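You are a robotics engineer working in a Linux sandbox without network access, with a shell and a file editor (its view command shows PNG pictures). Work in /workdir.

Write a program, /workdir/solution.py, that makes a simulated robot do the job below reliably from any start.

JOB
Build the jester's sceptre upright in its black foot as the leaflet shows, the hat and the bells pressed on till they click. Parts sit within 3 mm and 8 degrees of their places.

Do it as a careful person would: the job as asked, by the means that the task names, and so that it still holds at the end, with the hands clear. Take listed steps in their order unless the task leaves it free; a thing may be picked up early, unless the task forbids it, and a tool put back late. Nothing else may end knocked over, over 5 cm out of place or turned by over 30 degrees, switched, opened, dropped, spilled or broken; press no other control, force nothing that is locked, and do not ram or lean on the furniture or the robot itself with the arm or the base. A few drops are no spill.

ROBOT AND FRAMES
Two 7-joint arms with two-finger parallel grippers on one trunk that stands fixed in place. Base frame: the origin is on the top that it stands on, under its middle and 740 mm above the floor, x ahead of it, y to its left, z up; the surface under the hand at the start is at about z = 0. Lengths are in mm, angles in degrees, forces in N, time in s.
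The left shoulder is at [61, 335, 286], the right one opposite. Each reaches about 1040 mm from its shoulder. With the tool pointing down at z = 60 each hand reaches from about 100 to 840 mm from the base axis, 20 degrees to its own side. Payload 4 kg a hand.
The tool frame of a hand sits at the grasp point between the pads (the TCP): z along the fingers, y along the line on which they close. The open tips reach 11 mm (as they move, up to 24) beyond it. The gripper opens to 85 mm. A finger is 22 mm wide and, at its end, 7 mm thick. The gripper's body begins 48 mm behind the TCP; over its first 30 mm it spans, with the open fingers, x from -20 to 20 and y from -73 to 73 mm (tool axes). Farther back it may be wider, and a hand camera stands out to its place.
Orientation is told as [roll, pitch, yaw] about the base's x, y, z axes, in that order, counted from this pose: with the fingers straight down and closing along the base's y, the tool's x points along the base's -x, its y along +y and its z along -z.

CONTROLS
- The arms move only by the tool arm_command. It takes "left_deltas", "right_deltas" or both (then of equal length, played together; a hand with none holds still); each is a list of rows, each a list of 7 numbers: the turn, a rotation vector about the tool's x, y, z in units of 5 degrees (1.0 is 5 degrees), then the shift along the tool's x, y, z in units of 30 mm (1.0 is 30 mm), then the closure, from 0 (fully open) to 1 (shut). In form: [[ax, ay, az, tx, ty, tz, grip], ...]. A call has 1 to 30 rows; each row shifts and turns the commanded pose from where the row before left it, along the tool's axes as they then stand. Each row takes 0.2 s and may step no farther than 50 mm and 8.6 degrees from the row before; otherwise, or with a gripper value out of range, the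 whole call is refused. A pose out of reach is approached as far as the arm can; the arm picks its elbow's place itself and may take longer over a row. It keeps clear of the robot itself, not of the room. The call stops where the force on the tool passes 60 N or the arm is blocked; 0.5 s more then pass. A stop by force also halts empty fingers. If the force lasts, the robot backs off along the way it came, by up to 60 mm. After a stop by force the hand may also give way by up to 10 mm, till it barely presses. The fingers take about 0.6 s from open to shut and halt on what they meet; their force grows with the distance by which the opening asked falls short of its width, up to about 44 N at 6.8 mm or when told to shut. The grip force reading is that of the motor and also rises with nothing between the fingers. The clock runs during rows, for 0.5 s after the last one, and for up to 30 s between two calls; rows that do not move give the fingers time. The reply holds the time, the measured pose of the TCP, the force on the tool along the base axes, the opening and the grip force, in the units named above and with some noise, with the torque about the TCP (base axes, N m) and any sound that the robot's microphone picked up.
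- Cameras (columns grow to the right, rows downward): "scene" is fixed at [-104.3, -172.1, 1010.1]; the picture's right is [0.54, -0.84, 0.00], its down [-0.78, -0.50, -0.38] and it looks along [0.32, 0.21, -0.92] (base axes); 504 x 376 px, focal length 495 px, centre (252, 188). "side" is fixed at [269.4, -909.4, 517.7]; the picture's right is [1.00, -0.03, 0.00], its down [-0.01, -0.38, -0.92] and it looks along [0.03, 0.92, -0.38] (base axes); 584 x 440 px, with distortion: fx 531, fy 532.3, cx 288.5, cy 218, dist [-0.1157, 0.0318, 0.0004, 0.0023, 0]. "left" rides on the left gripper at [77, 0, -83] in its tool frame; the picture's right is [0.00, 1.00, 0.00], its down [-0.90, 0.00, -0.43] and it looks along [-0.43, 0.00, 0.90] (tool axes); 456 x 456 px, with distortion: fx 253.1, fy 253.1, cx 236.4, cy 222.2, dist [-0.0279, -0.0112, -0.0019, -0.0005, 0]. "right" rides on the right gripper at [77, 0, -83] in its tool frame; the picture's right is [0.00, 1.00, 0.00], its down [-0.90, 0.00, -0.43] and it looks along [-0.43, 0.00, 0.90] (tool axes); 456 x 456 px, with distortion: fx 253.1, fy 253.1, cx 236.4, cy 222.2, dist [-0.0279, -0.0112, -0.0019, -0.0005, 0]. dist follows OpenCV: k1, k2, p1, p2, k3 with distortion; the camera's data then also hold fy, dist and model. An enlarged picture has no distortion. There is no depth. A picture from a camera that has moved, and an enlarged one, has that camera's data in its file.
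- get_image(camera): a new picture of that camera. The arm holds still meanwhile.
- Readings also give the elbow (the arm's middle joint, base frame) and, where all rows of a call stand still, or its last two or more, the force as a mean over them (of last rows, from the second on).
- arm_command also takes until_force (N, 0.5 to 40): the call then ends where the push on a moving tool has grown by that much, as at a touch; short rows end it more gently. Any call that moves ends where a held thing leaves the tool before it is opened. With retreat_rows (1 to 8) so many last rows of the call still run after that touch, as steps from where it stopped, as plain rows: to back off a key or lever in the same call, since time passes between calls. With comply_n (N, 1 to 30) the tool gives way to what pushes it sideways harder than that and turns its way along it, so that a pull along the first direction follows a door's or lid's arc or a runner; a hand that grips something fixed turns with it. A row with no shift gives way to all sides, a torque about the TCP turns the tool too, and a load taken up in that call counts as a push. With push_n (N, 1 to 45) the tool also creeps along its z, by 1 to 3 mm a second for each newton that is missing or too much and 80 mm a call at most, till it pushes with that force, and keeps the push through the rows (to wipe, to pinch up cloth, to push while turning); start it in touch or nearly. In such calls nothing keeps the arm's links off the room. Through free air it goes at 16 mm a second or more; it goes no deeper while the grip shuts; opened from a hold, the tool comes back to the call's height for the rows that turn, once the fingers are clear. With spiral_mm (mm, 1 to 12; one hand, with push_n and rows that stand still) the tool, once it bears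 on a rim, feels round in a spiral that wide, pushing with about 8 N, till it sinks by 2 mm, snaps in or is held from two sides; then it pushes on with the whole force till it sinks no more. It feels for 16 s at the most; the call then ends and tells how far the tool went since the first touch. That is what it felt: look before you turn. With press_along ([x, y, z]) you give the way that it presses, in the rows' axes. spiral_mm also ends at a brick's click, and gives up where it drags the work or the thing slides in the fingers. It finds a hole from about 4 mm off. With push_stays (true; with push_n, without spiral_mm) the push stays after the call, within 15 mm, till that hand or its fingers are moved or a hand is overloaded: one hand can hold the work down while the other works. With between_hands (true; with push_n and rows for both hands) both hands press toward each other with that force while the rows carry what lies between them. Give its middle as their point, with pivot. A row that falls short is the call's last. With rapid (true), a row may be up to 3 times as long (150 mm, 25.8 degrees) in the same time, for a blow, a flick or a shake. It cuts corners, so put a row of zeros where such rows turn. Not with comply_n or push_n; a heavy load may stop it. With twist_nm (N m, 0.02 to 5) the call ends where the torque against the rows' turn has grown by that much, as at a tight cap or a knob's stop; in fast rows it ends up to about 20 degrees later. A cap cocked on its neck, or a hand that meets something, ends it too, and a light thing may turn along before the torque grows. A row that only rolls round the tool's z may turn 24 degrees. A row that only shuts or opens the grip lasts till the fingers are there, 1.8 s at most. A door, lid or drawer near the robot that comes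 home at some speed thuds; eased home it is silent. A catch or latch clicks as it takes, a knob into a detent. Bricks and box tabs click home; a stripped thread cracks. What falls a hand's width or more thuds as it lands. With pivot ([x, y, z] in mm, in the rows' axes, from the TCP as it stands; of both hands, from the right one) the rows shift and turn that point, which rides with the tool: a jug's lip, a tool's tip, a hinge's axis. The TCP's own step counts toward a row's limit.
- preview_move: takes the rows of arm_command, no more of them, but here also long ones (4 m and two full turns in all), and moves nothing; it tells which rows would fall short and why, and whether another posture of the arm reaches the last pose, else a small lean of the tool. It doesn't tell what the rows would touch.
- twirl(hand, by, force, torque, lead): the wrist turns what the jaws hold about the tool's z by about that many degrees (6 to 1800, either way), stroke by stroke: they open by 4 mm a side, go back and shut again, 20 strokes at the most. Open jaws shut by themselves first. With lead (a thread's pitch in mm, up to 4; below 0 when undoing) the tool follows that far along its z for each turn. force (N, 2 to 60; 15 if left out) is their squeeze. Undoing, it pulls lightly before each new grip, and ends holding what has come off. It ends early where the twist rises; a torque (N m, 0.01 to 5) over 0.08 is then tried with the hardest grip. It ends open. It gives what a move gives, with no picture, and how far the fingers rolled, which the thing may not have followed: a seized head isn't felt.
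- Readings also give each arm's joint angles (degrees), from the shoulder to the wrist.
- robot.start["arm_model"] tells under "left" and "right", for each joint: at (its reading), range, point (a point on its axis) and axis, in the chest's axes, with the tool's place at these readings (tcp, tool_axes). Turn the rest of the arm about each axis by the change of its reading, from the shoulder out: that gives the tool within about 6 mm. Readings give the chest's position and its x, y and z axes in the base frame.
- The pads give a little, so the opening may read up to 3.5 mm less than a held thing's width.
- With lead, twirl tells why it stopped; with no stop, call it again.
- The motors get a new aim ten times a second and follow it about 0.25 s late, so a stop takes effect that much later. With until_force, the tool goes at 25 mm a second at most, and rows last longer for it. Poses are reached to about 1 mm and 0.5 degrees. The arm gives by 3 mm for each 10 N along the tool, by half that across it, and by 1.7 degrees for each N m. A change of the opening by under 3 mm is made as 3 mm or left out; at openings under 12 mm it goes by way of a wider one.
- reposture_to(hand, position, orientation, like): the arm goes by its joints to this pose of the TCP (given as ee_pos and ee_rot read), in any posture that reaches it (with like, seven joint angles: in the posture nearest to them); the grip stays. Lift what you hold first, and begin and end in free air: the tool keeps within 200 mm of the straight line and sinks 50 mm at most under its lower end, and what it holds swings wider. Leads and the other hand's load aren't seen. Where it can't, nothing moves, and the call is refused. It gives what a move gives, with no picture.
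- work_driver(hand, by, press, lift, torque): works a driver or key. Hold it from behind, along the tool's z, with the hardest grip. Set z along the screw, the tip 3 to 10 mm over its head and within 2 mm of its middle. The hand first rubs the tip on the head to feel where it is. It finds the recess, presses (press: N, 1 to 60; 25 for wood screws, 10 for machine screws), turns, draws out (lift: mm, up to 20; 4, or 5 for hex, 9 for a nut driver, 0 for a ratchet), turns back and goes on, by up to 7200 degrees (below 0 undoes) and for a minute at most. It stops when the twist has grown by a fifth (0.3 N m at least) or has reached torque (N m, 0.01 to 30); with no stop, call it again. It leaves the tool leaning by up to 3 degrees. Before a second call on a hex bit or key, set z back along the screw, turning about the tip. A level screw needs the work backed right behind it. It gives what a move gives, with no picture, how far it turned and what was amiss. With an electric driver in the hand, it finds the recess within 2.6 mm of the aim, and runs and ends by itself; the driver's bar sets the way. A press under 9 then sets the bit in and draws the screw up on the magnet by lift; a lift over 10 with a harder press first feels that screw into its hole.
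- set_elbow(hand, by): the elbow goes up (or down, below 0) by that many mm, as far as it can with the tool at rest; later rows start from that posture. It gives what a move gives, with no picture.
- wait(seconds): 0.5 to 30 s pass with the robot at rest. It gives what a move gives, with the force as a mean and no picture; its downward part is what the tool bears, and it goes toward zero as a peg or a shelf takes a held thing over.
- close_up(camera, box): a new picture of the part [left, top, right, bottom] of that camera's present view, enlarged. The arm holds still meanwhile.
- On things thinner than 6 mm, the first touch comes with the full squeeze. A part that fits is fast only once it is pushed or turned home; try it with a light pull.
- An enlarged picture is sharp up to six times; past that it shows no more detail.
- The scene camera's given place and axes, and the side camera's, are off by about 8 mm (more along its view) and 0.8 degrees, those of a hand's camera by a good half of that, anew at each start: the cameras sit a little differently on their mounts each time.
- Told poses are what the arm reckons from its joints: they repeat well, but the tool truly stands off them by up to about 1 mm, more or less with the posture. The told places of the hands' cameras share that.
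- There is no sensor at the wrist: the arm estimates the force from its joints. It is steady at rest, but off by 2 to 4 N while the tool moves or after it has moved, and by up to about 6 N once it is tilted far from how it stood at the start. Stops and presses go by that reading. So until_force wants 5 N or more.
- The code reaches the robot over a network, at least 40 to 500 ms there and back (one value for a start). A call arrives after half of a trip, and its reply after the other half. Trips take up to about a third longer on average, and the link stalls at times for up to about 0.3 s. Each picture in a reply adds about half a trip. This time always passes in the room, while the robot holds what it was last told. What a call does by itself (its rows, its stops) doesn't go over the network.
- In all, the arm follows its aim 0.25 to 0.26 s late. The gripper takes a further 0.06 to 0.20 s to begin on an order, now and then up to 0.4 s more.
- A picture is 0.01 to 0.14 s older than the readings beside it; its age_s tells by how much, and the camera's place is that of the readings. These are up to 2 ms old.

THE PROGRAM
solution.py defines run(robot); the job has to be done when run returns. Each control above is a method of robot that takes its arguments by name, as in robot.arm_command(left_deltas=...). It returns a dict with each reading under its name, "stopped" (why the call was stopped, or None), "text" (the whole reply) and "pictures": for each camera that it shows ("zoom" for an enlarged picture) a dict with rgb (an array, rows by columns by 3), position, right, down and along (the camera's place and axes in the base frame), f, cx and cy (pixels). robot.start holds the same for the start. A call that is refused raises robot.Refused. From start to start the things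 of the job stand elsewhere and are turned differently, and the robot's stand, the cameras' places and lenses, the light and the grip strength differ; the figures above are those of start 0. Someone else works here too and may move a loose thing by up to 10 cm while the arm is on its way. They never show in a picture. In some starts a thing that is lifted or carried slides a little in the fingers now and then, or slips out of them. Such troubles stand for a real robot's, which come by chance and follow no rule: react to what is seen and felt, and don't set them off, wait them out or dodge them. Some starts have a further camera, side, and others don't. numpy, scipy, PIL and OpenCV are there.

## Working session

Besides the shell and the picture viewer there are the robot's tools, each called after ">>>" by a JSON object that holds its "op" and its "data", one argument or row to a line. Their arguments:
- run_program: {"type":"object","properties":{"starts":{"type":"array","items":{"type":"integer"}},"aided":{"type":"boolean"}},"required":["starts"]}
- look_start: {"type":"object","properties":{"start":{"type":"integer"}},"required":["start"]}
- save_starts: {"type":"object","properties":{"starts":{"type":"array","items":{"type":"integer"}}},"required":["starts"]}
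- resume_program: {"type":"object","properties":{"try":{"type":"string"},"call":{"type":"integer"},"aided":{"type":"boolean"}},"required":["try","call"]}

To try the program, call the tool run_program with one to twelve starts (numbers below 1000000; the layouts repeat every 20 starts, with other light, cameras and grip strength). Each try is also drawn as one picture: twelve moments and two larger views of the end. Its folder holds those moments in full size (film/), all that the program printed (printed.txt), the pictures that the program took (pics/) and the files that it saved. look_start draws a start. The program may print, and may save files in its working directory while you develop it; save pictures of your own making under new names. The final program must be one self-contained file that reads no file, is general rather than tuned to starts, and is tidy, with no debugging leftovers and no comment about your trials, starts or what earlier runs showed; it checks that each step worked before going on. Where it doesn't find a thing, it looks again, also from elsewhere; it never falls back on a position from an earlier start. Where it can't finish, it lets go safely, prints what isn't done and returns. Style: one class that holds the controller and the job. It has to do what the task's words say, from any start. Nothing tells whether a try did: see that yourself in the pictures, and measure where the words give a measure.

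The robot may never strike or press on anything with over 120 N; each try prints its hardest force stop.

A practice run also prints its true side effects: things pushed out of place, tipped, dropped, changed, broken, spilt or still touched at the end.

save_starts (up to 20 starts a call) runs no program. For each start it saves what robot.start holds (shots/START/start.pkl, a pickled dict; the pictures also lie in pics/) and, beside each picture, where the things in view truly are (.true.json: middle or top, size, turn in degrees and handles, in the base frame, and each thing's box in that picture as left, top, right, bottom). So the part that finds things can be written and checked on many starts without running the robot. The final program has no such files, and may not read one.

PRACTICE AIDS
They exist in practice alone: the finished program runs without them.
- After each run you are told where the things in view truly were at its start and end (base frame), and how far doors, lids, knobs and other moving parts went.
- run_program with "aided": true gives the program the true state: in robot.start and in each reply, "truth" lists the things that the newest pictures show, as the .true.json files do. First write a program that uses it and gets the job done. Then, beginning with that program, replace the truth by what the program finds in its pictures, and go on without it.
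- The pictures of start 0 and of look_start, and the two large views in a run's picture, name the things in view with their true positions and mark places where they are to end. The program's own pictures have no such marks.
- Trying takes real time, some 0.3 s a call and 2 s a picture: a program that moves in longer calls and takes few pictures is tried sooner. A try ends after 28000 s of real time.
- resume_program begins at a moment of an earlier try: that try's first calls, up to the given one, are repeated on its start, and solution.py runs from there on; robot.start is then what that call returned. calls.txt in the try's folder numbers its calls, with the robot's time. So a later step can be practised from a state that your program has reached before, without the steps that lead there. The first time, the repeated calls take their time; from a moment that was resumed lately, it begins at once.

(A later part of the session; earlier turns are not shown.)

```bash
cd /workdir && cat src/f_job.py
```

```text
    # ---- Choosing how to hold a part ----

    def grips(self, name, pose):
        """Tool poses that take the part where it rests, each with a cost."""
        part = SHAPES[name]
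        reach, middle = finger_reach(part.width), apply(pose, part.middle)
        if is_fallen_stick(name, pose):
            along = upright(yaw=bearing(pose[:3, 2])) @ frame(turn=(0, tilt_of(pose) - 90, 0))
            return [(moved(along, apply(pose, at * UP)) @ frame(turn=(0, slant, 0))
                     @ upright((reach - 6.5 + slant / 9) * UP, yaw) @ DOWN, abs(at - 70) / 3 + slant / 2)
                    for at, slant, yaw in product((40, 55, 68, 112, 135, 160), (0, 15, 30), (0, 180))]
        if name == "stick":
            return [(upright(apply(pose, 172 * UP), yaw) @ DOWN, 0) for yaw in yaw_of(pose) + np.arange(0, 360, 90)]
        if name == "hat" and tilt_of(pose) > 45:
            side = np.sign(pose[2, 0])
            return [(pose @ frame(6.5 * UP, (0, side * (90 - slant), 0)) @ upright((reach - 6) * UP, yaw) @ DOWN,
                     abs(slant - 10) / 2) for slant in (-23, -10, 0, 10, 20) for yaw in (0, 180)]
        step = 180 if name == "hat" else 45 if name in RUFFS else 15
        yaws = yaw_of(pose) * (name not in ROUND) + np.arange(90, 450, step)
        ways = [(lean, np.clip(-lean / 3.5, -6, 6) * (name != "hat")) for lean in (0, 8, -8, 16, -16, 24, -24)]
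        if name in ROUND and name in self.upset:
            ways += [(0, 7), (0, -7)]
        lowest = middle[2] - part.middle[2] + {"head": 7, "hat": 3}.get(name, 1.6)
        if name in RUFFS and name not in self.built:
            lowest -= np.clip(lowest - BOARD_TOP - 3, 0, 5.5)
        grips = []
        for yaw, (lean, aside) in product(yaws, ways):
            cosine, sine, _ = heading(abs(lean))
            depth = (middle[2] - lowest - (10 - abs(aside)) * sine) / cosine
            grip = upright(middle, yaw) @ frame(turn=(0, lean, 0)) @ frame((aside, 0, reach - depth)) @ DOWN
            grips.append((grip, max(2.5 * abs(lean), 6 * abs(aside))))
        return grips

    def clears_floor(self, name, grip):
        """Whether the fingertips stay above board and table while they close on the part."""
        reach, span = finger_reach(SHAPES[name].width), self.opening(name) / 2 + 8
        tips = apply(grip, [*product((-10, 10), (-span, 0, span), (reach, reach - 5, reach - 9))])
        return np.all(tips[:, 2] > self.floor(tips))

    def seat(self, name):
        """Where the part belongs."""
        if name == "stick":
            return upright(apply(self.places["foot"], SOCKET_FLOOR * UP), yaw_of(self.places["foot"]))
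        if name in BELLS:
            peg = PEGS[sum(bell in self.built for bell in BELLS)]
            return upright(apply(self.places["hat"], peg))
        return upright(apply(self.places["stick"], SEATS[name] * UP), yaw_of(self.places["foot"]))

    @staticmethod
    def opening(name):
        return 30.0 if name == "stick" else SHAPES[name].width + 11.0

    def clearing(self, name):
        """The roomiest place on the board to set a part down, as the pose of its middle."""
        spots, balls = self.ground(self.board - (40, 0, 0), (30, 220), 20), self.obstacles("right", [name])
        room = (length(spots[:, None, :2] - balls[:, :2]) - balls[:, 3]).min(1)
        return upright(spots[room.argmax()] + SHAPES[name].size / 2 * UP)

    @staticmethod
    def righted(name, pose, grip):
        """A part about the origin, rolled toward upright with this grip: the stick all the way, others by a step."""
        axis, hole, most = grip[:3, 1], pose[:3, 2], 180 if name == "stick" else 60
        angle = np.degrees(np.arctan2(axis @ np.cross(hole, UP), hole[2]))
        return frame(turn=np.clip(angle, -most, most) * axis) @ moved(pose, -apply(pose, SHAPES[name].middle))

    def plan(self, name, hands=HANDS):
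        """The easiest hand, grip and turn that bring a part onto the sceptre or, if it lies over, nearer upright."""
        pose, gap = self.places[name], self.opening(name)
        lying = name in ("stick", *ROUND) and tilt_of(pose) > 30
        seat = self.clearing(name) if lying else self.seat(name)
        plans = []
        for hand in hands:
            balls = self.obstacles(hand, [name])
            grips = [(grip, cost + 4 * max(9 - room, 0) + 200 * abs(grip[:3, 1] @ pose[:3, 2]))
                     for grip, cost in self.grips(name, pose)
                     if self.clears_floor(name, grip) and (room := self.hand_room(grip, gap, balls)) > 0.5
                     and self.hand_room(grip @ frame(-50 * UP), gap, balls) > 3]
            if not grips:
                continue
            costs = [cost for _, cost in grips] + self.strain(hand, [grip for grip, _ in grips])
            costs += 6 * (hand != self.at_work) + 15 * len(self.setbacks[hand])
            costs += max(length(pose[:3, 3] - self.stand(hand)) - 520, 0) / 8
            balls = self.obstacles(hand, [name] if lying else [name, *set(self.built) - set(BELLS)])
            options = []
            for index in np.argsort(costs)[:24 if lying or name in ("head", "hat", *RUFFS) else 4]:
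                grip = grips[index][0]
                roll = self.righted(name, pose, grip) if lying else np.eye(4)
                for turn, cost in self.turns(name, pose, grip):
                    end = seat @ upright(yaw=turn) @ roll
                    goal = end @ inverse(pose) @ grip
                    room = self.hand_room(goal, gap, balls)
                    if room > 3:
                        cost += costs[index] + 3 * max(18 - room, 0) + length(turn_of(goal @ inverse(grip))) / 40
                        options.append(SimpleNamespace(cost=cost, hand=hand, grip=grip, goal=goal, turn=turn,
                                                       lying=lying, rest=end if lying else pose))
            strains = self.strain(hand, [moved(option.goal, 50 * UP) for option in options]) if options else []
            plans += [(option.cost + strain, option) for option, strain in zip(options, strains)]
        cost, best = min(plans, key=lambda plan: plan[0], default=(np.inf, None))
        if cost > 400:
            del self.places[name]
            raise RuntimeError(f"no hand can take the {name} where it is")
        return best

    @staticmethod
    def turns(name, pose, grip):
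        """The turns about its hole with which a part may go on, each with a cost."""
        if name in BEADS + BELLS or (name not in RUFFS and tilt_of(pose) > 30):
            turns = wrap(np.arange(0, 360, 15) - yaw_of(inverse(pose) @ grip @ DOWN))
            return [(turn, abs(turn) / 15 * (name == "hat")) for turn in turns]
        return [(turn, 60 * (turn != 0)) for turn in range(0, 360, 45 if name in RUFFS else 360)]

    # ---- Taking a part ----

    def take(self, name):
        """Finds the part, also if it has been moved meanwhile, stands it up if need be, grips it and lifts it."""
        hands = HANDS
        for _ in range(8):
            plan = self.plan(name, hands)
            hand, before = plan.hand, self.places[name]
            self.set_jaws(hand, self.opening(name))
            if not self.examine(hand, name, plan.grip):
                if self.places.get(name, before) is before:
                    self.survey(hand, [name])
                hands = HANDS
                continue
            plan, hands = self.plan(name, hands), HANDS
            if plan.hand != hand:
                hands = [plan.hand]
                continue
            self.travel(hand, plan.grip @ frame((-70 if name == "stick" else -55) * UP))
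            pose = self.places[name]
            close = self.picture_of(hand, name, pose)
            seen, score = self.align(name, pose, [close], (1.5, 1.5, 0, 0, 0, 0), 3)
            if score > 0.35 and length((seen - pose)[:3, 3]) < 2.5:
                self.grip(name, plan)
                if not plan.lying:
                    return
                self.put_back()
        raise RuntimeError(f"the {name} cannot be made out")

    def grip(self, name, plan):
        hand, start = plan.hand, self.aim[plan.hand]
        if not self.slide(hand, plan.grip, 5, until_force=8):
            self.slide(hand, start)
            self.setbacks[hand].append(plan.grip)
            raise RuntimeError(f"the fingers touched something beside the {name}")
        self.settle(hand, plan.grip)
        self.set_jaws(hand, 0)
        if not SHAPES[name].width - 3.5 < self.gap(hand) < self.opening(name) - 7.5:
            self.set_jaws(hand, self.opening(name))
            self.slide(hand, start)
            raise RuntimeError(f"the fingers missed the {name}")
        self.held = SimpleNamespace(name=name, hand=hand, turn=plan.turn, rest=plan.rest,
                                    grasp=inverse(self.tool(hand)) @ self.places[name])
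        self.slide(hand, moved(self.aim[hand], 60 * UP), 7)

    def has_lost_part(self):
        return self.gap(self.held.hand) < 0.6 * SHAPES[self.held.name].width

    def measure_grasp(self):
        """Checks that the part is still in the fingers and measures anew how it sits there."""
        held = self.held
        if self.has_lost_part():
            raise RuntimeError(f"the {held.name} slipped out of the fingers")
        name = "handle" if held.name == "stick" and tilt_of(held.grasp) > 150 else held.name
        view = self.picture_of(held.hand, name, self.tool(held.hand) @ held.grasp, 8)
        keyed = name in ("hat", *RUFFS)
        pose, score = self.align_turned(name, view.tool @ held.grasp, fan(24 * keyed), [view],
                                        (2, 0.7, 2.5, 3, 3, 6 * keyed), 6, view.tool[:3, :3])
        if score < 0.4:
            raise RuntimeError(f"the {held.name} sits askew in the fingers")
        if name == "handle":
            turns = fan(45, 9) if "stick" in self.upset else fan(24, 12)
            found, score = self.align_turned("tenon", pose, turns, [view], (0.3, 0.3, 0, 0, 0, 6), 0)
            pose = found if score > 0.55 else pose
        held.grasp = inverse(view.tool) @ pose

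    # ---- Putting it on ----

    def measure_sceptre(self, hand, name, like):
        """Measures from above the socket, the stick's tip or the hat, whichever takes this part."""
        base = "foot" if name == "stick" else "hat" if name in BELLS else "stick"
        seen, away, span, play = {"foot": ("foot", 290, 55, (3, 3, 0, 0, 0, 2)),
                                  "stick": ("tip", 150, 20, (4, 4, 0, 0, 0, 0)),
                                  "hat": ("hat", 205, 50, (3, 3, 1, 1, 1, 4))}[base]
        pose = self.places[base]
        for aside in np.array([(0, 0, 0), (30, 0, 20), (-15, -25, 20)]):
            self.look_at(hand, apply(pose, SHAPES[seen].middle), away * UP + aside, span, like)
            view = self.picture_of(hand, seen, pose, 8)
            found, score = self.align_turned(seen, pose, fan(6 * (base == "hat")), [view], play, 7)
            if score > 0.35:
                if base == "stick":
                    root = self.seat("stick")
                    found = root @ frame(turn=swing_to(apply(inverse(root) @ found, SHAPES["tip"].middle)))
                self.places[base] = found
                return
        raise RuntimeError(f"the {base} is not where it was")

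    def mount(self, name):
        """Carries the held part over its place and sets it on; one that slips out there may be on as well."""
        held = self.held
        self.measure_grasp()
        goal = self.seat(name) @ upright(yaw=held.turn) @ inverse(held.grasp)
        self.measure_sceptre(held.hand, name, goal if tilt_of(goal @ DOWN) < 45 else None)
        seat = self.seat(name) @ upright(yaw=held.turn)
        try:
            self.insert(seat)
        except RuntimeError as trouble:
            if not self.has_lost_part():
                raise
            print(f"Trouble: {trouble}")
            self.let_go(seat, max(self.way_in()[0] - self.height_over(seat), 0))
        self.built.append(name)

    def height_over(self, seat):
        return (inverse(seat) @ self.tool(self.held.hand) @ self.held.grasp)[2, 3]

    def way_in(self):
        """Heights over its seat at which the held part first meets it, is let go, and counts as on."""
        name = self.held.name
        if name == "stick":
            return FOOT_HEIGHT - SOCKET_FLOOR, -5 if name in self.upset else -1.5, 4
        if name in BELLS:
            return PEG_LENGTH, 0, PEG_LENGTH - 2.3
        mouth = STICK_LENGTH - SEATS[name]
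        if name == "hat":
            return mouth, 3, 7
        tips = finger_reach(SHAPES[name].width) + 1.5
        lowest = max(max(mouth - PALM_DEPTH, tips) - self.held.grasp[2, 3], 0.3)
        return mouth, lowest, lowest + 10

    def insert(self, seat):
        """Lowers the held part onto a seat, feeling round for the way in where it is blocked, and lets go."""
        held, hand = self.held, self.held.hand
        mouth = height = self.way_in()[0]

        def tool_at(over, aside=(0, 0, 0)):
            return moved(seat @ frame(over * UP), aside) @ inverse(held.grasp)

        self.clicked = False
        self.travel(hand, tool_at(mouth + 20))
        self.measure_grasp()
        self.slide(hand, tool_at(mouth + 8), 5, until_force=8)
        self.measure_grasp()
        ahead = yaw_of(self.aim[hand] @ DOWN)
        for aside in (*np.zeros((2, 3)), *1.3 * heading(ahead + np.array([0, 180, 90, 270])),
                      *2.4 * heading(ahead + np.arange(0, 360, 45))):
            self.slide(hand, tool_at(height + 3.5, aside), 5)
            self.settle(hand, tool_at(height + 3.5, aside))
            self.slide(hand, tool_at(self.way_in()[1], aside), np.clip(mouth / 12, 1.2, 3), until_force=6)
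            self.measure_grasp()
            height = self.height_over(seat)
            if height < self.way_in()[2] or self.clicked:
                self.let_go(seat, mouth - height)
                return
            self.slide(hand, moved(self.aim[hand], 3.5 * UP), 5)
        self.slide(hand, tool_at(mouth + 25), 5)
        raise RuntimeError(f"the {held.name} does not go on")

    def let_go(self, pose, depth):
        """Opens the fingers on a part that now rests in this pose, and draws them clear of it."""
        name, hand = self.held.name, self.held.hand
        self.set_jaws(hand, self.opening(name))
        self.held, self.places[name] = None, pose
        if tilt_of(self.aim[hand] @ DOWN) > 45:
            self.slide(hand, self.aim[hand] @ frame(-55 * UP), 10)
        else:
            self.slide(hand, moved(self.aim[hand], (depth + (60 if name == "hat" else 35)) * UP), 10)

    def inspect(self, name):
        """Checks by colour and outline that a part sits on the sceptre; gives how far it is turned off."""
        hand, pose = self.at_work or "right", self.places[name]
        keyed, marks = name in ("head", "hat", *RUFFS), [mark for mark in MARKS[name] if mark[1] > 0]
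        top = apply(self.places["stick"], STICK_LENGTH * UP)
        for away in [None] * (name not in ("head", "hat")) + [(0, 0, 205), (70, 0, 190), (0, -70, 190)]:
            if away:
                self.look_at(hand, top, np.array(away), 50)
            view = self.picture_of(hand, name, pose)
            if name not in self.finished and self.likeness(view, self.colours(view), marks, pose) < 0.3:
                continue
            turns = fan(21 * keyed)
            if name == "head":
                centred, _ = self.align(name, pose, [view], (2, 2, 0, 0, 0, 0), 4)
                turns = [wrap(yaw_of(self.find_face([centred], [view])) - yaw_of(pose))]
            found, score = self.align_turned(name, pose, turns, [view], (1, 1, 1.5, 1, 1, 6 * keyed), 4)
            if score > 0.4 and length((found - pose)[:3, 3]) < 4.5:
                self.places[name] = found if keyed else pose
                return keyed * wrap(yaw_of(found) - yaw_of(self.places["foot"]), 45 if name in RUFFS else 360)
        if name not in self.finished:
            self.note_missing(name)
        raise RuntimeError(f"the {name} is not seen on the sceptre")

    def note_missing(self, name):
        """Counts a part as fallen off the sceptre, to be looked for anew."""
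        self.built.remove(name)
        self.upset.add(name)
        del self.places[name]

    def turn_back(self, name, angle):
        """Grips a part on the stick once more and turns it back by this angle."""
        hand, pose = self.at_work, self.places[name]
        self.set_jaws(hand, self.opening(name))
        grips, costs = zip(*self.grips(name, pose @ upright(yaw=-angle / 2)))
        costs = costs + length(turn_of(np.array(grips) @ inverse(self.aim[hand]))) / 10
        midway = self.easiest(hand, grips, costs, 3, self.built)
        first, last = (turned(midway, side * angle / 2 * pose[:3, 2], pose[:3, 3]) for side in (1, -1))
        depth = STICK_LENGTH - SEATS[name]
        self.travel(hand, moved(first, (depth + (60 if name == "hat" else 25)) * UP))
        start = self.aim[hand]
        if self.slide(hand, first, 5, until_force=8):
            self.settle(hand, first)
            self.set_jaws(hand, 0)
            self.slide(hand, moved(first, 2 * UP))
            self.slide(hand, moved(last, 2 * UP))
            self.set_jaws(hand, self.opening(name))
            self.places[name] = pose @ upright(yaw=-angle)
        self.slide(hand, moved(self.aim[hand], (start - self.aim[hand])[2, 3] * UP), 10)

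    def straighten(self, names):
        """Checks parts that lie on one another and turns them, the lowest first, as the leaflet shows them."""
        for turns_left in range(7, -1, -1):
            askew = [(name, angle) for name in names if abs(angle := self.inspect(name)) > 2.5]
            if not askew or not turns_left or self.clicked:
                break
            name, angle = askew[0]
            self.turn_back(name, np.clip(angle, -70, 70))
        for name, angle in askew:
            if abs(angle) > 7:
                raise RuntimeError(f"the {name} is turned off by {angle:.0f} degrees")

    def press(self, name):
        """Sets the fingertips on the hat's band or on a bell and presses it home."""
        hand, pose, felt = self.at_work, self.places[name], True
        gap, top, step = (22, 18, 180) if name == "hat" else (0, 15.4, 15)
        self.set_jaws(hand, gap)
        point = apply(pose, top * UP) + (finger_reach(gap) + 45) * UP
        poses = np.array([upright(point, yaw_of(pose) + 90 + yaw) @ DOWN for yaw in range(0, 360, step)])
        above = self.easiest(hand, poses, length(turn_of(poses @ inverse(self.aim[hand]))) / 10, 3)
        start = moved(above, -40 * UP)
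        self.travel(hand, above)
        if self.slide(hand, start, 5, until_force=8):
            self.settle(hand, start)
            felt = self.push_till_click(hand, start, finger_reach(gap) * UP)
        self.slide(hand, above, 10)
        if not felt:
            self.note_missing(name)
            raise RuntimeError(f"the fingertips feel no {name} on the sceptre")

    def push_till_click(self, hand, start, tip):
        """Pushes down harder and harder, keeping the yielding tool upright, in place and free of side load.

        False if the fingertips sank past the part's top without meeting it.
        """
        idle, felt = self.force(hand), True
        self.slide(hand, moved(start, -10 * UP), 1.5, until_force=5)
        aim = self.aim[hand]
        while not self.clicked:
            push, drift = self.force(hand) - idle, apply(self.tool(hand), tip) - apply(start, tip)
            if drift[2] < -11:
                felt = push[2] > 10
                break
            aim = turned(aim, turn_of(start @ inverse(self.tool(hand))), apply(aim, tip))
            aim = moved(aim, (0.12 * push - 0.5 * drift) * (1, 1, 0) - 2 * UP)
            if push[2] > HARDEST_PRESS or length(drift[:2]) > 6 or not self.play(hand, [aim]):
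                break
            self.aim[hand] = aim
        self.slide(hand, start, 5)
        return felt

    # ---- The job ----

    def add(self, name):
        """Does one step of the leaflet, or what is left of it."""
        if name not in self.built:
            if name not in self.places:
                self.survey(self.at_work or "right", [name])
            self.take(name)
            self.mount(name)
        self.straighten(RUFFS if name == "pink ruff" else [name])
        if name in ("hat", *BELLS) and not self.clicked:
            self.press(name)
            self.inspect(name)
            if not self.clicked:
                raise RuntimeError(f"the {name} did not click")
        self.finished.append(name)

    def put_back(self):
        """Empties the hand: its part goes to its resting place or, should that fail, to a free one next time."""
        held = self.held
        if held is None:
            return
        self.upset.add(held.name)
        self.note(self.robot.wait(seconds=1))
        if self.has_lost_part():
            self.held = None
            del self.places[held.name]
            self.set_jaws(held.hand, self.opening(held.name))
        elif held.name == "stick":
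            self.insert(held.rest)
        else:
            rest = held.rest
            held.rest = moved(rest, (self.clearing(held.name) - rest)[:3, 3] * (1, 1, 0))
            self.travel(held.hand, moved(rest, 25 * UP) @ inverse(held.grasp))
            self.slide(held.hand, moved(self.aim[held.hand], -34 * UP), 2, until_force=6)
            self.let_go(rest, 25)

    def persist(self, step, *arguments):
        """Does a step, beginning anew with empty hands where it goes wrong; False if it never works."""
        self.setbacks = {hand: [] for hand in HANDS}
        for _ in range(ATTEMPTS):
            try:
                self.put_back()
                step(*arguments)
                return True
            except (RuntimeError, self.robot.Refused) as trouble:
                print(f"Trouble: {trouble}")
        return False

    def get_ready(self):
        for hand in HANDS:
            self.park(hand)
        self.find_foot("right")
        self.survey("right", ["stick"])
        for hand in HANDS:
            self.calibrate(hand)
        self.survey("right", ORDER)

    def draw_back(self):
        if self.at_work:
            self.park(self.at_work)

    def build(self):
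        done = self.persist(self.get_ready) and all(self.persist(self.add, name) for name in ORDER)
        clear = self.persist(self.draw_back)
        left_over = [name for name in ORDER if name not in self.finished] + ["clearing the hands"] * (not clear)
        print("The sceptre is built." if done and clear else "Not done: " + ", ".join(left_over))


def run(robot):
    SceptreBuilder(robot).build()
```

```bash
cd /workdir && grep -c "practice\|topple\|pickle" solution.py; cat tools/mk.sh; cat tools/off.py; cat tmp/s1.py; cat tools/resume.py; cat tmp/code5.txt
```

```text
0
cd /workdir; cat src/{a_head,b_shapes,c_motion,d_vision,e_find,f_job}.py > solution.py; [ "$1" = final ] || cat src/x_collect.py >> solution.py; python3 -c "exec(open('solution.py').read())"
import os
exec(''.join(open(f'/workdir/src/{n}.py').read() for n in 'a_head b_shapes c_motion d_vision e_find f_job x_collect'.split() if os.path.exists(f'/workdir/src/{n}.py')));exec(open('/workdir/tools/fake.py').read())
import sys;sys.path.insert(0,'/workdir/tools')
from mont import mont
np.set_printoptions(suppress=True,precision=2,linewidth=200)
RUNS=['009_start0']+[f'010_start{i}' for i in(1,2,3)]+[f'011_start{i}' for i in(5,7,9,11,12,13)]
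def load(R,cal=True):
    data,_,cams=pickle.load(open(f'/workdir/runs/{R}/data.pkl','rb'))
    f,s=setup(int(R.split('start')[1])%20);s.cameras=cams
    if cal: s.correction,s.places['foot']=pickle.load(open(f'/workdir/tmp/cal_{R}.pkl','rb'))
    return s,data
def draw(s,v,items,label='',size=456):
    k=size/v.rgb.shape[1];im=v.rgb[...,::-1].astype(np.float32);im=np.clip(im*min(2,220/np.percentile(im,99)),0,255).astype(np.uint8)
    im=cv2.resize(im,None,fx=k,fy=k,interpolation=cv2.INTER_CUBIC)
    for n,P in items:
        for p in s.trace(v,n,P)[1]: cv2.circle(im,tuple(int(x) for x in np.round(((p+.5)*k-.5)*8)),7,(255,255,0),-1,cv2.LINE_AA,3)
    cv2.putText(im,label,(3,13),0,.45,(0,255,255),1);return im
def profile(items,rs,zs):
    """edge evidence for level circles over (z, r); items: (builder, view, pose)"""
    E=np.zeros((len(zs),len(rs)));a=np.arange(0,360,4.)
    for s,v,P in items:
        S=s.slopes(v)
        for i,z in enumerate(zs):
            pts=rs[:,None,None]*heading(a)+z*UP
            px=s.project(v,apply(P,pts));t=unit(s.project(v,apply(P,pts+.1*heading(a+90)))-px)
            xx,yy,xy=np.moveaxis(cv2.remap(S,np.float32(px),None,cv2.INTER_LINEAR),2,0)
            ac=t[...,1]**2*xx+t[...,0]**2*yy-2*t[...,0]*t[...,1]*xy
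            E[i]+=np.sqrt(np.sqrt(np.maximum(ac-2*(xx+yy-ac),0))).mean(1)
    return E/len(items)
def peaks(E,rs,zs,n=10):
    m=(E==ndimage.maximum_filter(E,(9,5)));i,j=np.nonzero(m);o=np.argsort(-E[i,j])[:n]
    return [(f'z{zs[i[k]]:.1f} r{rs[j[k]]:.2f} {E[i[k],j[k]]:.2f}') for k in o]
exec(open('/workdir/tools/off.py').read())
s,data=load('036_start156',False);d=data[0];s.places=dict(d[4]);s.board=apply(s.places['foot'],(45,0,-11));s.upset={'stick'}
for h in HANDS: s.park(h)
s.at_work='right'
print(brief(s.clearing('stick')))
rng=np.random.default_rng(0);k=0
P=upright((326,-126,11),50)@frame((-87.5,0,8.5),(0,88,0))
while k<25:
    s.places['stick']=P;b=s.balls('stick',P);o=s.obstacles('right',['stick'])
    if k==0 or (length(b[:,None,:3]-o[:,:3])-b[:,3:]-o[:,3]).min()>-2:
        k+=1
        try:
            p=s.plan('stick');g=inverse(P)@p.grip
            print(apply(P,87*UP).round(),bearing(P[:3,2]).round(),p.hand,round(p.cost),'at',apply(g,(0,0,20)).round(),'camx',g[2,0].round(2),s.to_polar(p.hand,p.goal).round(),brief(p.rest))
        except RuntimeError as e: print(apply(P,87*UP).round(),bearing(P[:3,2]).round(),e)
    P=upright((rng.uniform(230,440),rng.uniform(-340,60),11),rng.uniform(0,360))@frame((-87.5,0,8.5),(0,88,0))
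"python3 tools/resume.py 014_35 PICTURE_INDEX < code : dev solution.py that restores the state kept with that picture and runs the code (s = builder)"
import sys,pickle,base64,os,textwrap
os.system('bash /workdir/tools/mk.sh')
n,st=sys.argv[1].split('_');data,_,cams=pickle.load(open(f'/workdir/runs/{n}_start{st}/data.pkl','rb'));d=data[int(sys.argv[2])]
start=pickle.load(open(f'/workdir/shots/{int(st)%20}/start.pkl','rb'))
blob=base64.b64encode(pickle.dumps((start['arm_model'],d[4],d[5],d[2].camera,d[1],d[6])))
open('/workdir/solution.py','a').write(f'''
def run(robot):
    import base64
    arms,places,corr,hand,held,grasp=pickle.loads(base64.b64decode({blob!r}))
    r=Spy(robot);r.start=dict(r.wait(seconds=.5));r.start['arm_model']=arms;r.start['pictures']={{h:r.get_image(camera=h)['pictures'][h] for h in HANDS}}
    s=Dev(r);s.data=[];s.places=places;s.correction=corr;s.calibrated=set(HANDS);s.at_work=hand;s.board=apply(places['foot'],(45,0,-11));t=time.time()
    s.built=[n for n in ORDER if n in places and n!=held and length((places[n]-places['foot'])[:2,3])<48];s.finished=list(s.built)
    for h in HANDS: s.closure[h]=float(np.clip(1-s.gap(h)/OPEN,0,1))
    if held: s.held=SimpleNamespace(name=held,hand=hand,turn=0,rest=places[held],grasp=grasp);s.closure[hand]=1.
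    try:
{textwrap.indent(sys.stdin.read()," "*8)}
    finally:
        pickle.dump((s.data,None,s.cameras),open('data.pkl','wb'));log('real',round(time.time()-t))
''')
s.places.pop('stick',None);s.upset.add('stick')
print(s.built)
print(s.persist(s.add,'stick'))
s.persist(s.draw_back)
```

```bash
cd /workdir && cat src/a_head.py src/c_motion.py
```

```text
"""Builds the jester's sceptre in its foot.

The hand cameras are calibrated on the foot. Each part is then found by its colour,
measured by its outline, gripped, measured again in the fingers, set on and checked
by sight; the hat and the bells are pressed until their click is heard.

Lengths are in mm and angles in degrees. Poses are 4 x 4 matrices in the base
frame. A part's frame sits at the middle of its underside with z along its hole
and is unturned when the part stands as the leaflet shows it: the face toward
the robot, the purple horn to the left.
"""
from contextlib import suppress
from itertools import product
from types import SimpleNamespace

import cv2
import numpy as np
from scipy import ndimage, optimize
from scipy.spatial.transform import Rotation

HANDS = ("left", "right")
BEADS = ("green bead", "yellow bead", "red bead")
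RUFFS = ("lilac ruff", "pink ruff")
BELLS = ("bell 1", "bell 2", "bell 3")
ROUND = (*BEADS, "head", *BELLS)
ORDER = ("stick", *BEADS, *RUFFS, "head", "hat", *BELLS)
UP = np.array([0.0, 0.0, 1.0])
DOWN = np.diag([-1.0, 1.0, -1.0, 1.0])

BOARD_TOP = 11.0
BOARD_HALF = np.array([120.0, 290.0])
OPEN = 85.0
PALM_DEPTH = 45.0
TRAVEL_HEIGHT = 325.0
READY = np.array([40.0, 15, 0, 95, 0, 70, 0])
ATTEMPTS = 6
HARDEST_PRESS = 50.0

# A tint is log(red / green) + i log(blue / green); a hue is its angle, tolerance and least strength.
WOOD = 0.21 - 0.27j
HUES = {"red": (0, 12, 0.5), "pink": (25, 13, 0.45), "purple": (60, 21, 0.3),
        "green": (212, 32, 0.3), "gold": (283, 16, 0.62)}


def frame(position=(0, 0, 0), turn=(0, 0, 0)):
    """The pose with this position and rotation vector."""
    pose = np.eye(4)
    pose[:3, :3] = cv2.Rodrigues(np.radians(np.asarray(turn, float)))[0]
    pose[:3, 3] = position
    return pose


def upright(position=(0, 0, 0), yaw=0.0):
    return frame(position, (0, 0, yaw))


def moved(pose, shift):
    return frame(shift) @ pose


def turned(pose, turn, pivot):
    return frame(pivot, turn) @ moved(pose, -np.asarray(pivot))


def inverse(pose):
    return np.linalg.inv(pose)


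def apply(pose, points):
    return np.asarray(points, float) @ pose[:3, :3].T + pose[:3, 3]


def turn_of(pose):
    return Rotation.from_matrix(pose[..., :3, :3]).as_rotvec(degrees=True)


def length(vectors):
    return np.linalg.norm(vectors, axis=-1)


def unit(vectors):
    return vectors / np.maximum(length(vectors), 1e-9)[..., None]


def wrap(angle, period=360.0):
    return (angle + period / 2) % period - period / 2


def fan(span, step=3):
    """Evenly spaced angles to either side of zero."""
    return range(-span, span + 1, step)


def heading(angle):
    """Level unit vectors at these bearings."""
    angle = np.radians(angle)
    return np.stack([np.cos(angle), np.sin(angle), np.zeros_like(angle)], -1)


def bearing(vector):
    return np.degrees(np.arctan2(vector[..., 1], vector[..., 0]))


def swing_to(axis):
    """The shortest turn that takes the vertical to this axis."""
    angle = np.degrees(np.arctan2(length(axis[:2]), axis[2]))
    return heading(bearing(axis) + 90) * angle


def tilt_of(pose):
    return length(swing_to(pose[:3, 2]))


def yaw_of(pose):
    return bearing((frame(turn=-swing_to(pose[:3, 2])) @ pose)[:3, 0])


def tints(rgb):
    """Each pixel's tint, and the logarithm of its blue as a measure of its brightness."""
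    red, green, blue = cv2.split(np.log(cv2.GaussianBlur(np.float32(rgb), (0, 0), 0.8) + 6))
    return red - green + 1j * (blue - green), blue


def finger_reach(gap):
    """How far the fingertips stand beyond the TCP at this opening."""
    return np.interp(gap, [0, 26, 44, 58, 72, OPEN], [24.7, 24.6, 22.9, 20.4, 16.4, 11.5])


def gripper_boxes(gap):
    """Boxes round the fingers, the body and the cameras: (low, high) in the tool frame."""
    tip, side = finger_reach(gap), gap / 2
    finger = [[(-11, side, tip - 7), (11, side + 7.5, tip)],
              [(-11, side, tip - 38), (11, side + 16, tip - 7)],
              [(-19, side, tip - 60), (19, side + 31, tip - 36)],
              [(-20, side, -90), (20, max(66, side + 31), tip - 58)]]
    mirrored = [[(a[0], -b[1], a[2]), (b[0], -a[1], b[2])] for a, b in finger]
    body = [[(-20, -45, -78), (20, 45, -48)], [(-42, -42, -300), (42, 42, -78)],
            [(40, -20, -130), (107, 20, -75)], [(0, -46, -168), (85, 46, -135)]]
    return np.array(finger + mirrored + body, float)


    # ---- Readings and plain moves ----

    def tool(self, hand):
        """The measured pose of the TCP, reckoned as the hand's camera reckons its own."""
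        turn = Rotation.from_euler("xyz", self.reply[hand + "_ee_rot"], degrees=True)
        return frame(self.reply[hand + "_ee_pos"] + self.offset[hand], turn.as_rotvec(degrees=True)) @ DOWN

    def gap(self, hand):
        return self.reply[hand + "_finger_gap"]

    def force(self, hand):
        return np.array(self.reply[hand + "_wrist_force"])

    def joints(self, hand):
        return np.array(self.reply[hand + "_joint angles"])

    def note(self, reply):
        """Keeps a reply's readings and any click that it reports."""
        self.reply = reply
        for line in reply["text"].splitlines():
            if line.startswith("heard") and ("snap" in line or "click" in line):
                self.clicked = True

    def rows(self, hand, poses):
        steps = [inverse(a) @ b for a, b in zip([self.aim[hand], *poses], poses)]
        return [[*map(float, turn_of(step) / 5), *map(float, step[:3, 3] / 30), self.closure[hand]]
                for step in steps]

    def play(self, hand, poses, **options):
        """Takes the tool through closely spaced poses; False if it was stopped on the way."""
        for first in range(0, len(poses), 30):
            batch = poses[first:first + 30]
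            self.note(self.robot.arm_command(**{hand + "_deltas": self.rows(hand, batch)}, **options))
            stopped = bool(self.reply["stopped"]) or "out of reach" in self.reply["text"]
            miss = inverse(batch[-1]) @ self.tool(hand)
            astray = length(miss[:3, 3]) > 1.8 or length(turn_of(miss)) > 0.9
            self.aim[hand] = self.tool(hand) if stopped or astray else batch[-1]
            if stopped:
                return False
        return True

    def slide(self, hand, goal, step=15.0, **options):
        """Moves straight to a pose; False if it was stopped on the way."""
        start = self.aim[hand]
        change = inverse(start) @ goal
        shift, turn = change[:3, 3], turn_of(change)
        count = int(max(length(shift) / step, length(turn) / 6)) + 1
        poses = [start @ frame(shift * share, turn * share) for share in np.arange(1, count + 1) / count]
        return self.play(hand, poses + [goal], **options)

    def settle(self, hand, goal, within=0.35):
        """Works the measured pose close to the goal against the joints' friction."""
        for _ in range(6):
            now = self.tool(hand)
            shift, turn = goal[:3, 3] - now[:3, 3], turn_of(goal @ inverse(now))
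            point = self.held.grasp[:3, 3] if self.holds(hand) else (0, 0, 20)
            miss = (apply(goal, point) - apply(now, point)) * (1, 1, 0.5)
            if length(miss) < within and length(turn) < 0.6:
                break
            turn = turn * 0.6 * (length(turn) > 0.3)
            shift = apply(goal, point) - apply(turned(now, turn, now[:3, 3]), point)
            self.slide(hand, moved(turned(self.aim[hand], turn, now[:3, 3]), 0.7 * shift))
        self.aim[hand] = goal

    def set_jaws(self, hand, gap):
        closure = float(np.clip(1 - gap / OPEN, 0, 1))
        if abs(closure - self.closure[hand]) > 0.005:
            self.closure[hand] = closure
            self.play(hand, [self.aim[hand]] * 2)

    def holds(self, hand):
        return self.held is not None and self.held.hand == hand

    # ---- What the arms can reach and what they would touch ----

    def kinematics(self, hand, angles):
        """Tool poses, joint places and joint axes for rows of joint angles."""
        model = self.arms[hand]
        chain = np.tile(frame(self.reply["chest position"]), (len(angles), 1, 1))
        places, axes = [], []
        for point, axis, zero, angle in zip(model["point"], model["axis"], model["at"], angles.T):
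            places.append(chain[:, :3, :3] @ point + chain[:, :3, 3])
            axes.append(chain[:, :3, :3] @ axis)
            link = np.tile(np.eye(4), (len(angles), 1, 1))
            link[:, :3, :3] = Rotation.from_rotvec(np.outer(angle - zero, axis), degrees=True).as_matrix()
            link[:, :3, 3] = point - link[:, :3, :3] @ point
            chain = chain @ link
        tool = frame(model["tcp"])
        tool[:3, :3] = np.transpose(model["tool_axes"])
        return chain @ tool, np.stack(places, 1), np.stack(axes, 1)

    def stand(self, hand):
        """Where the arm's first axis meets the table."""
        return np.array(self.arms[hand]["point"][0]) * (1, 1, 0)

    def to_polar(self, hand, pose):
        """A tool pose as radius and bearing from the arm's stand, height, swing and yaw."""
        offset, flipped = pose[:3, 3] - self.stand(hand), pose @ DOWN
        return np.array([length(offset[:2]), bearing(offset), offset[2],
                         *swing_to(flipped[:3, 2])[:2], yaw_of(flipped)])

    def from_polar(self, hand, polar):
        poses = np.tile(np.eye(4), (len(polar), 1, 1))
        swing = Rotation.from_rotvec(polar[:, 3:] * (1, 1, 0), degrees=True)
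        poses[:, :3, :3] = (swing * Rotation.from_rotvec(polar[:, 3:] * UP, degrees=True)).as_matrix()
        poses[:, :3, 3] = self.stand(hand) + polar[:, :1] * heading(polar[:, 1]) + polar[:, 2:3] * UP
        return poses @ DOWN

    def rehearse(self, hand, angles, paths, elbow_up=False):
        """Follows polar paths with the least joint motion, as the arm does, or with the elbow kept up.

        Gives each path's strain (0 is easy, over 100 is out of reach) and its joint places.
        """
        angles = np.tile(angles, (len(paths), 1))
        low, high = np.transpose(self.arms[hand]["range"])
        comfort = np.array([30, 20, 30, 8, 30, 20, 35])
        strain, trace = np.zeros(len(paths)), []
        for polar in np.swapaxes(paths, 0, 1):
            goal = self.from_polar(hand, polar)
            for _ in range(3):
                pose, places, axes = self.kinematics(hand, angles)
                miss = np.c_[(goal - pose)[:, :3, 3] / 300, np.radians(turn_of(goal @ inverse(pose)))]
                moves = np.concatenate([np.cross(axes, pose[:, None, :3, 3] - places) / 300, axes], 2)
                moves[:, 2] *= not elbow_up
                weights = np.linalg.solve(np.swapaxes(moves, 1, 2) @ moves + 1e-3 * np.eye(6), miss[..., None])
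                angles = angles + np.clip(np.degrees(moves @ weights)[..., 0], -25, 25)
            room = np.minimum(angles - low, high - angles)
            now = 60 * np.sum(np.maximum(1 - room / comfort, 0) ** 2, 1)
            now += 60 * np.maximum(1 - np.abs(angles[:, 5]) / 20, 0) + np.maximum(35 - angles[:, 3], 0)
            now += 0.7 * np.maximum(np.abs(angles[:, 2]) - 60, 0)
            strain = np.maximum(strain, now * min(len(trace) / 4, 1) ** 2
                                + 1000 * ((length(miss) > 0.02) | (room.min(1) < -0.5)))
            trace.append(places)
        return (strain + now) / 2, np.stack(trace, 1)

    def strain(self, hand, poses):
        """How hard each pose is to reach from the arm's usual posture, its links' room and setbacks counted."""
        start = self.to_polar(hand, self.kinematics(hand, READY[None])[0][0])
        goals = np.array([self.to_polar(hand, pose) for pose in poses])
        goals[:, 5] = start[5] + wrap(goals[:, 5] - start[5])
        other_way = goals.copy()
        other_way[:, 5] -= 360 * np.sign(goals[:, 5] - start[5])
        shares = np.linspace(0, 1, 13)[1:, None]
        paths = start + shares * (np.r_[goals, other_way] - start)[:, None]
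        strain, places = self.rehearse(hand, READY, paths, elbow_up=True)
        strain += 4 * np.maximum(30 - self.link_room(places[:, -1], self.obstacles(hand)), 0)
        strain = strain.reshape(2, -1).min(0)
        for failed in self.setbacks[hand]:
            strain += 50 * ((length((poses - failed)[:, :2, 3]) < 40) & (length(turn_of(poses @ inverse(failed))) < 25))
        return strain

    def obstacles(self, hand, ignore=()):
        """Balls (x, y, z, radius) round the parts, the camera pole and the other arm where it rests."""
        balls = [[(10, 0, 50, 65), (20, 0, 95, 55)], np.linspace((10, 0, 120, 35), (-120, 0, 600, 35), 14)]
        for name, pose in self.places.items():
            if name not in ignore and not (self.held and self.held.name == name):
                balls.append(self.balls(name, pose))
        other = HANDS[hand == "left"]
        tool, places, _ = self.kinematics(other, self.joints(other)[None])
        corners = [self.stand(other), *places[0, [1, 3, 5]], apply(tool[0], (0, 0, -50))]
        if self.at_work != other:
            balls += [np.linspace([*a, 55], [*b, 55], 10) for a, b in zip(corners, corners[1:])]
        balls.append(np.linspace([*self.stand(hand), 50], [*self.stand(hand) + 300 * UP, 55], 8))
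        return np.concatenate(balls)

    @staticmethod
    def balls(name, pose):
        balls = SHAPES[name].balls
        return np.c_[apply(pose, balls[:, :3]), balls[:, 3]]

    def surroundings_room(self, points):
        """Distance from the leaflet leaning behind the board and from the laundry to its right.

        Until the board is found, the hands keep high and near.
        """
        if self.board is None:
            return np.minimum(points[..., 2] - 240, 570 - points[..., 0])
        x, y, z = np.moveaxis(points - self.board, -1, 0)
        behind = np.minimum((BOARD_HALF[0] + 20 + 0.67 * z - x) * 0.83, BOARD_HALF[0] + 235 - x)
        basket = np.max([BOARD_HALF[1] + 40 + y, 100 - x, z - 115], 0)
        shirts = np.maximum(BOARD_HALF[1] + 130 + y, z - 50)
        return np.min([behind, basket, shirts], 0)

    def link_room(self, places, balls):
        """Free room round the forearm and wrist, for rows of joint places."""
        points = np.concatenate([np.linspace(places[:, 3], places[:, 5], 8, axis=1),
                                 np.linspace(places[:, 5], places[:, 6], 5, axis=1)], 1)
        room = (length(points[:, :, None] - balls[:, :3]) - balls[:, 3]).min(2)
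        return np.minimum(room, np.minimum(self.surroundings_room(points), points[..., 2])).min(1) - 48

    def hand_room(self, pose, gap, balls):
        """Free room round the gripper; its bulky parts count as 4 mm larger."""
        boxes = gripper_boxes(gap)
        local = apply(inverse(pose), balls[:, :3])[:, None]
        outside = np.maximum(boxes[:, 0] - local, local - boxes[:, 1])
        room = length(np.maximum(outside, 0)) + np.minimum(outside.max(2), 0) - balls[:, 3:]
        picks = np.indices((2, 2, 2)).reshape(3, -1).T
        corners = apply(pose, boxes[:, picks, np.arange(3)])
        bulky = boxes[:, 1, 0] > 11
        return min((room - 4 * bulky).min(), self.surroundings_room(corners).min(),
                   corners[bulky, :, 2].min() - BOARD_TOP)

    def room(self, hand, pose, balls):
        """Free room round the gripper as it is now and round the part that it carries."""
        room = self.hand_room(pose, self.gap(hand), balls)
        if self.holds(hand):
            load = self.balls(self.held.name, pose @ self.held.grasp)[:, None]
            room = min(room, (length(load[..., :3] - balls[:, :3]) - load[..., 3] - balls[:, 3]).min(),
                       self.surroundings_room(load[..., :3]).min() - 10, load[..., 2].min() - BOARD_TOP)
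        return room

    def easiest(self, hand, poses, costs, least_room=8.0, ignore=()):
        """The pose with the least cost, strain and want of room."""
        poses, costs, balls = np.array(poses), np.array(costs, float), self.obstacles(hand, ignore)
        best, lowest = None, 250.0
        for batch in np.array_split(np.argsort(costs), len(costs) // 48 + 1):
            if len(batch) == 0 or costs[batch[0]] > lowest:
                break
            room = np.array([self.room(hand, pose, balls) for pose in poses[batch]])
            total = costs[batch] + self.strain(hand, poses[batch]) + np.maximum(20 - room, 0)
            total[room < least_room] = np.inf
            if total.min() < lowest:
                best, lowest = poses[batch[total.argmin()]], total.min()
        if best is None:
            raise RuntimeError(f"the {hand} hand has no room there")
        return best

    # ---- Moves through free air ----

    def routes(self, hand, goal, scatter):
        """Polar paths to a pose, turning either way round: direct, or over the top by scattered corners."""
        start, end = self.to_polar(hand, self.aim[hand]), self.to_polar(hand, goal)
        near = start[5] + wrap(end[5] - start[5])
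        routes = []
        for end[5] in (near, near - 360 * np.sign(near - start[5])):
            routes.append(np.array([start, end]))
            for height in np.unique(np.maximum([0, 170, TRAVEL_HEIGHT, TRAVEL_HEIGHT + 60], max(start[2], end[2]))):
                reach = np.sqrt(max(705 ** 2 - (height + 25) ** 2, 400 ** 2))
                first, last = (np.r_[min(polar[0], reach), polar[1], height, polar[3:]] for polar in (start, end))
                half = (first + last) / 2
                for middle in (half, np.r_[330, half[1:]], np.r_[330, first[1:]], np.r_[330, last[1:]],
                               np.r_[first[:3], last[3:]], np.r_[last[:3], first[3:]],
                               np.r_[last[:3], 0, 0, last[5]], np.r_[first[:3], 0, 0, first[5]]):
                    shake = scatter * self.dice.normal(0, (50, 7, 30, 5, 5, 20), (3, 6))
                    routes.append(np.array([start, *(shake + [first, middle, last]), end]))
        return [self.pace(route) for route in routes]

    @staticmethod
    def pace(corners):
        """Splits a polar route into rows that start and end gently."""
        path = []
        for a, b in zip(corners, corners[1:]):
            change = b - a
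            way = length(change[:3] * (1, np.radians(max(a[0], b[0])), 1))
            rows = max(way / 42, (length(change[3:5]) + abs(change[5])) / 8)
            if rows > 1e-3:
                speeds = np.r_[0.4, np.ones(int(np.ceil(max(rows - 0.8, 0)))), 0.4]
                path.extend(a + np.outer(np.cumsum(speeds) / speeds.sum(), change))
        return np.array(path + [corners[-1]])

    def find_route(self, hand, goal):
        """A short, easy route that keeps clear of everything, as poses; None if there is none."""
        balls, start = self.obstacles(hand), self.to_polar(hand, self.aim[hand])
        ends = [(pose[:2, 3], self.room(hand, pose, balls) - 1.5) for pose in (self.aim[hand], goal)]
        best, lowest = None, 300.0
        for scatter in (0, 0.5, 1, 1, 1.5):
            paths = self.routes(hand, goal, scatter)
            coarse = np.array([path[np.linspace(0, len(path) - 1, 30).round().astype(int)] for path in paths])
            strain, places = self.rehearse(hand, self.joints(hand), coarse)
            costs = strain + [len(path) for path in paths]
            for index in np.argsort(costs, kind="stable"):
                if costs[index] >= lowest:
                    break
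                links = self.link_room(places[index], balls)
                cost = costs[index] + 3 * max(min(25, links[0], links[-1]) - links.min(), 0) + max(20 - links[-1], 0)
                if cost >= lowest or links.min() < min(5, links[0] - 1) or strain[index] > 100:
                    continue
                path = np.repeat(np.r_[[start], paths[index]], 2, 0)
                squeeze = 0.0
                for pose in self.from_polar(hand, (path[2:] + path[1:-1]) / 2):
                    room = self.room(hand, pose, balls)
                    wanted = min(16, *(free + 0.03 * length(pose[:2, 3] - end) for end, free in ends))
                    squeeze = max(squeeze, 8 * (wanted - room) if room >= min(wanted, 5) else np.inf)
                    if cost + squeeze >= lowest:
                        break
                else:
                    if self.previewed(hand, self.from_polar(hand, coarse[index])):
                        best, lowest = list(self.from_polar(hand, paths[index])), cost + squeeze
            if best is not None and lowest < len(best) + strain.min() + 25:
                break
        return best

    def previewed(self, hand, poses):
        """Whether the robot itself expects to reach all these poses."""
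        return "short" not in self.robot.preview_move(**{hand + "_deltas": self.rows(hand, poses)})["text"]

    def travel(self, hand, goal):
        """Takes the tool to a pose in free air, the other arm out of the way and the elbow up."""
        other = HANDS[hand == "left"]
        if self.at_work == other:
            self.park(other)
        poses = self.find_route(hand, goal) if abs(self.joints(hand)[2]) < 75 else None
        if poses is None:
            self.park(hand)
            poses = self.find_route(hand, goal)
        self.at_work = hand
        if poses is None or not self.play(hand, poses):
            self.setbacks[hand].append(goal)
            reason = f"was stopped ({self.reply['stopped'] or 'out of reach'})" if poses else "finds no clear way"
            raise RuntimeError(f"the {hand} hand {reason}")
        if abs(np.prod(np.sin(np.radians(self.joints(hand)[1:3])))) > 0.2:
            self.note(self.robot.set_elbow(hand=hand, by=200))
            self.aim[hand] = self.tool(hand)

    def park(self, hand):
        """Swings the arm out to its own side and restores its usual posture there."""
        side = 1 if hand == "left" else -1
        yaw = yaw_of(self.aim[hand] @ DOWN) - bearing(self.aim[hand][:3, 3] - self.stand(hand))
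        for out, turn in product((55, 25, 0), (np.clip(yaw % 360, 70, 290), 180)):
            polar = np.array([[370, angle, TRAVEL_HEIGHT + 30, 0, 0, angle + turn]
                              for angle in (out * side, 55 * side)])
            reached, home = self.from_polar(hand, polar)
            poses = self.find_route(hand, reached)
            if poses is not None:
                break
        if poses is None or not self.play(hand, poses):
            raise RuntimeError(f"the {hand} hand cannot draw back")
        self.at_work = None
        posture = np.array([-55.0, 10, 0, 90, 0, 80, side * (180 - turn)])
        if np.abs(self.joints(hand) - posture).max() > 25:
            self.note(self.robot.reposture_to(hand=hand, position=home[:3, 3].tolist(), like=posture.tolist(),
                                              orientation=[0.0, 0.0, float(wrap(polar[1, 5]))]))
            self.aim[hand] = self.tool(hand)
```

```bash
cd /workdir && ls runs/038_start111 runs/038_start108; tail -40 runs/038_start111/log.txt | cut -c1-200; echo; tail -30 runs/038_start108/log.txt | cut -c1-200
```

```text
runs/038_start108:
calls.txt
data.pkl
film
film.png
log.txt
pics
printed.txt
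solution.py

runs/038_start111:
calls.txt
data.pkl
film
film.png
log.txt
pics
printed.txt
solution.py
    fit head 83 (248.4,-70.4,172.2 y0.3 t0.0) 0.78 err [ 0.4 -0.4  0.2] y0 T0
    fit head 83 (248.4,-70.3,172.8 y-0.2 t0.2) 0.81 err [ 0.4 -0.4  0.8] y-0 T0
  put_back #331
 add #331 hat
  examine #332 right hat (337.8,-184.2,37.7 y89.7 t180.0)
    locate hat 85 (337.9,-185.0,11.0 y0.3 t0.0) err [-0.1  0.   0. ] y0 T0
    fit hat 85 (338.0,-185.0,11.1 y0.3 t0.1) 0.93 err [-0.   0.   0.1] y0 T0
    fit hat 86 (337.3,-185.0,11.1 y0.3 t0.1) 0.01 err [  7.3 -89.    0.1] y1 T0
  examine #339 right hat (337.9,-185.0,37.8 y89.7 t180.0)
  survey #342 right ['hat']
    locate hat 88 (329.4,-96.2,11.0 y-0.9 t0.0) err [-0.6 -0.2  0. ] y0 T0
FAIL add #345 no hand can take the hat where it is
  put_back #345
 add #345 hat
  survey #345 right ['hat']
    locate hat 89 (329.4,-96.1,11.0 y-0.9 t0.0) err [-0.6 -0.1  0. ] y0 T0
FAIL add #348 no hand can take the hat where it is
  put_back #348
 add #348 hat
  survey #348 right ['hat']
    locate hat 90 (329.4,-96.1,11.0 y-0.9 t0.0) err [-0.6 -0.1  0. ] y0 T0
FAIL add #351 no hand can take the hat where it is
  put_back #351
 add #351 hat
  survey #351 right ['hat']
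    locate hat 91 (329.4,-96.1,11.0 y-0.9 t0.0) err [-0.6 -0.1  0. ] y0 T0
FAIL add #354 no hand can take the hat where it is
  put_back #354
 add #354 hat
  survey #354 right ['hat']
    locate hat 92 (329.4,-96.1,11.0 y-0.9 t0.0) err [-0.6 -0.1  0. ] y0 T0
FAIL add #357 no hand can take the hat where it is
  put_back #357
 add #357 hat
  survey #357 right ['hat']
    locate hat 93 (329.4,-96.2,11.0 y-0.9 t0.0) err [-0.6 -0.2  0. ] y0 T0
FAIL add #360 no hand can take the hat where it is
  put_back #360
  park #360 right
real 508 cpu 50

FAIL (practice drop) stick [278. -24. 247.]
FAIL add #78 the stick slipped out of the fingers
  put_back #78
 add #80 stick
  survey #80 right ['stick']
    locate stick 17 (321.5,-16.8,19.5 y89.2 t88.0) err [4.  3.2 1.1] y-4 T88
FAIL add #83 no hand can take the stick where it is
  put_back #83
 add #83 stick
  survey #83 right ['stick']
    locate stick 18 (324.3,-20.6,19.5 y92.6 t88.0) err [ 0.7 -0.8  1.1] y-0 T88
FAIL add #86 no hand can take the stick where it is
  put_back #86
 add #86 stick
  survey #86 right ['stick']
    locate stick 19 (324.1,-20.7,19.5 y92.4 t88.0) err [ 0.7 -0.8  1.1] y-1 T88
FAIL add #89 no hand can take the stick where it is
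  put_back #89
 add #89 stick
  survey #89 right ['stick']
    locate stick 20 (324.2,-20.7,19.5 y92.6 t88.0) err [ 0.7 -0.8  1.1] y-0 T88
FAIL add #92 no hand can take the stick where it is
  put_back #92
 add #92 stick
  survey #92 right ['stick']
    locate stick 21 (323.8,-16.8,19.5 y91.8 t88.0) err [1.6 3.1 1.1] y-1 T88
FAIL add #95 no hand can take the stick where it is
  put_back #95
  park #95 right
real 133 cpu 19
```

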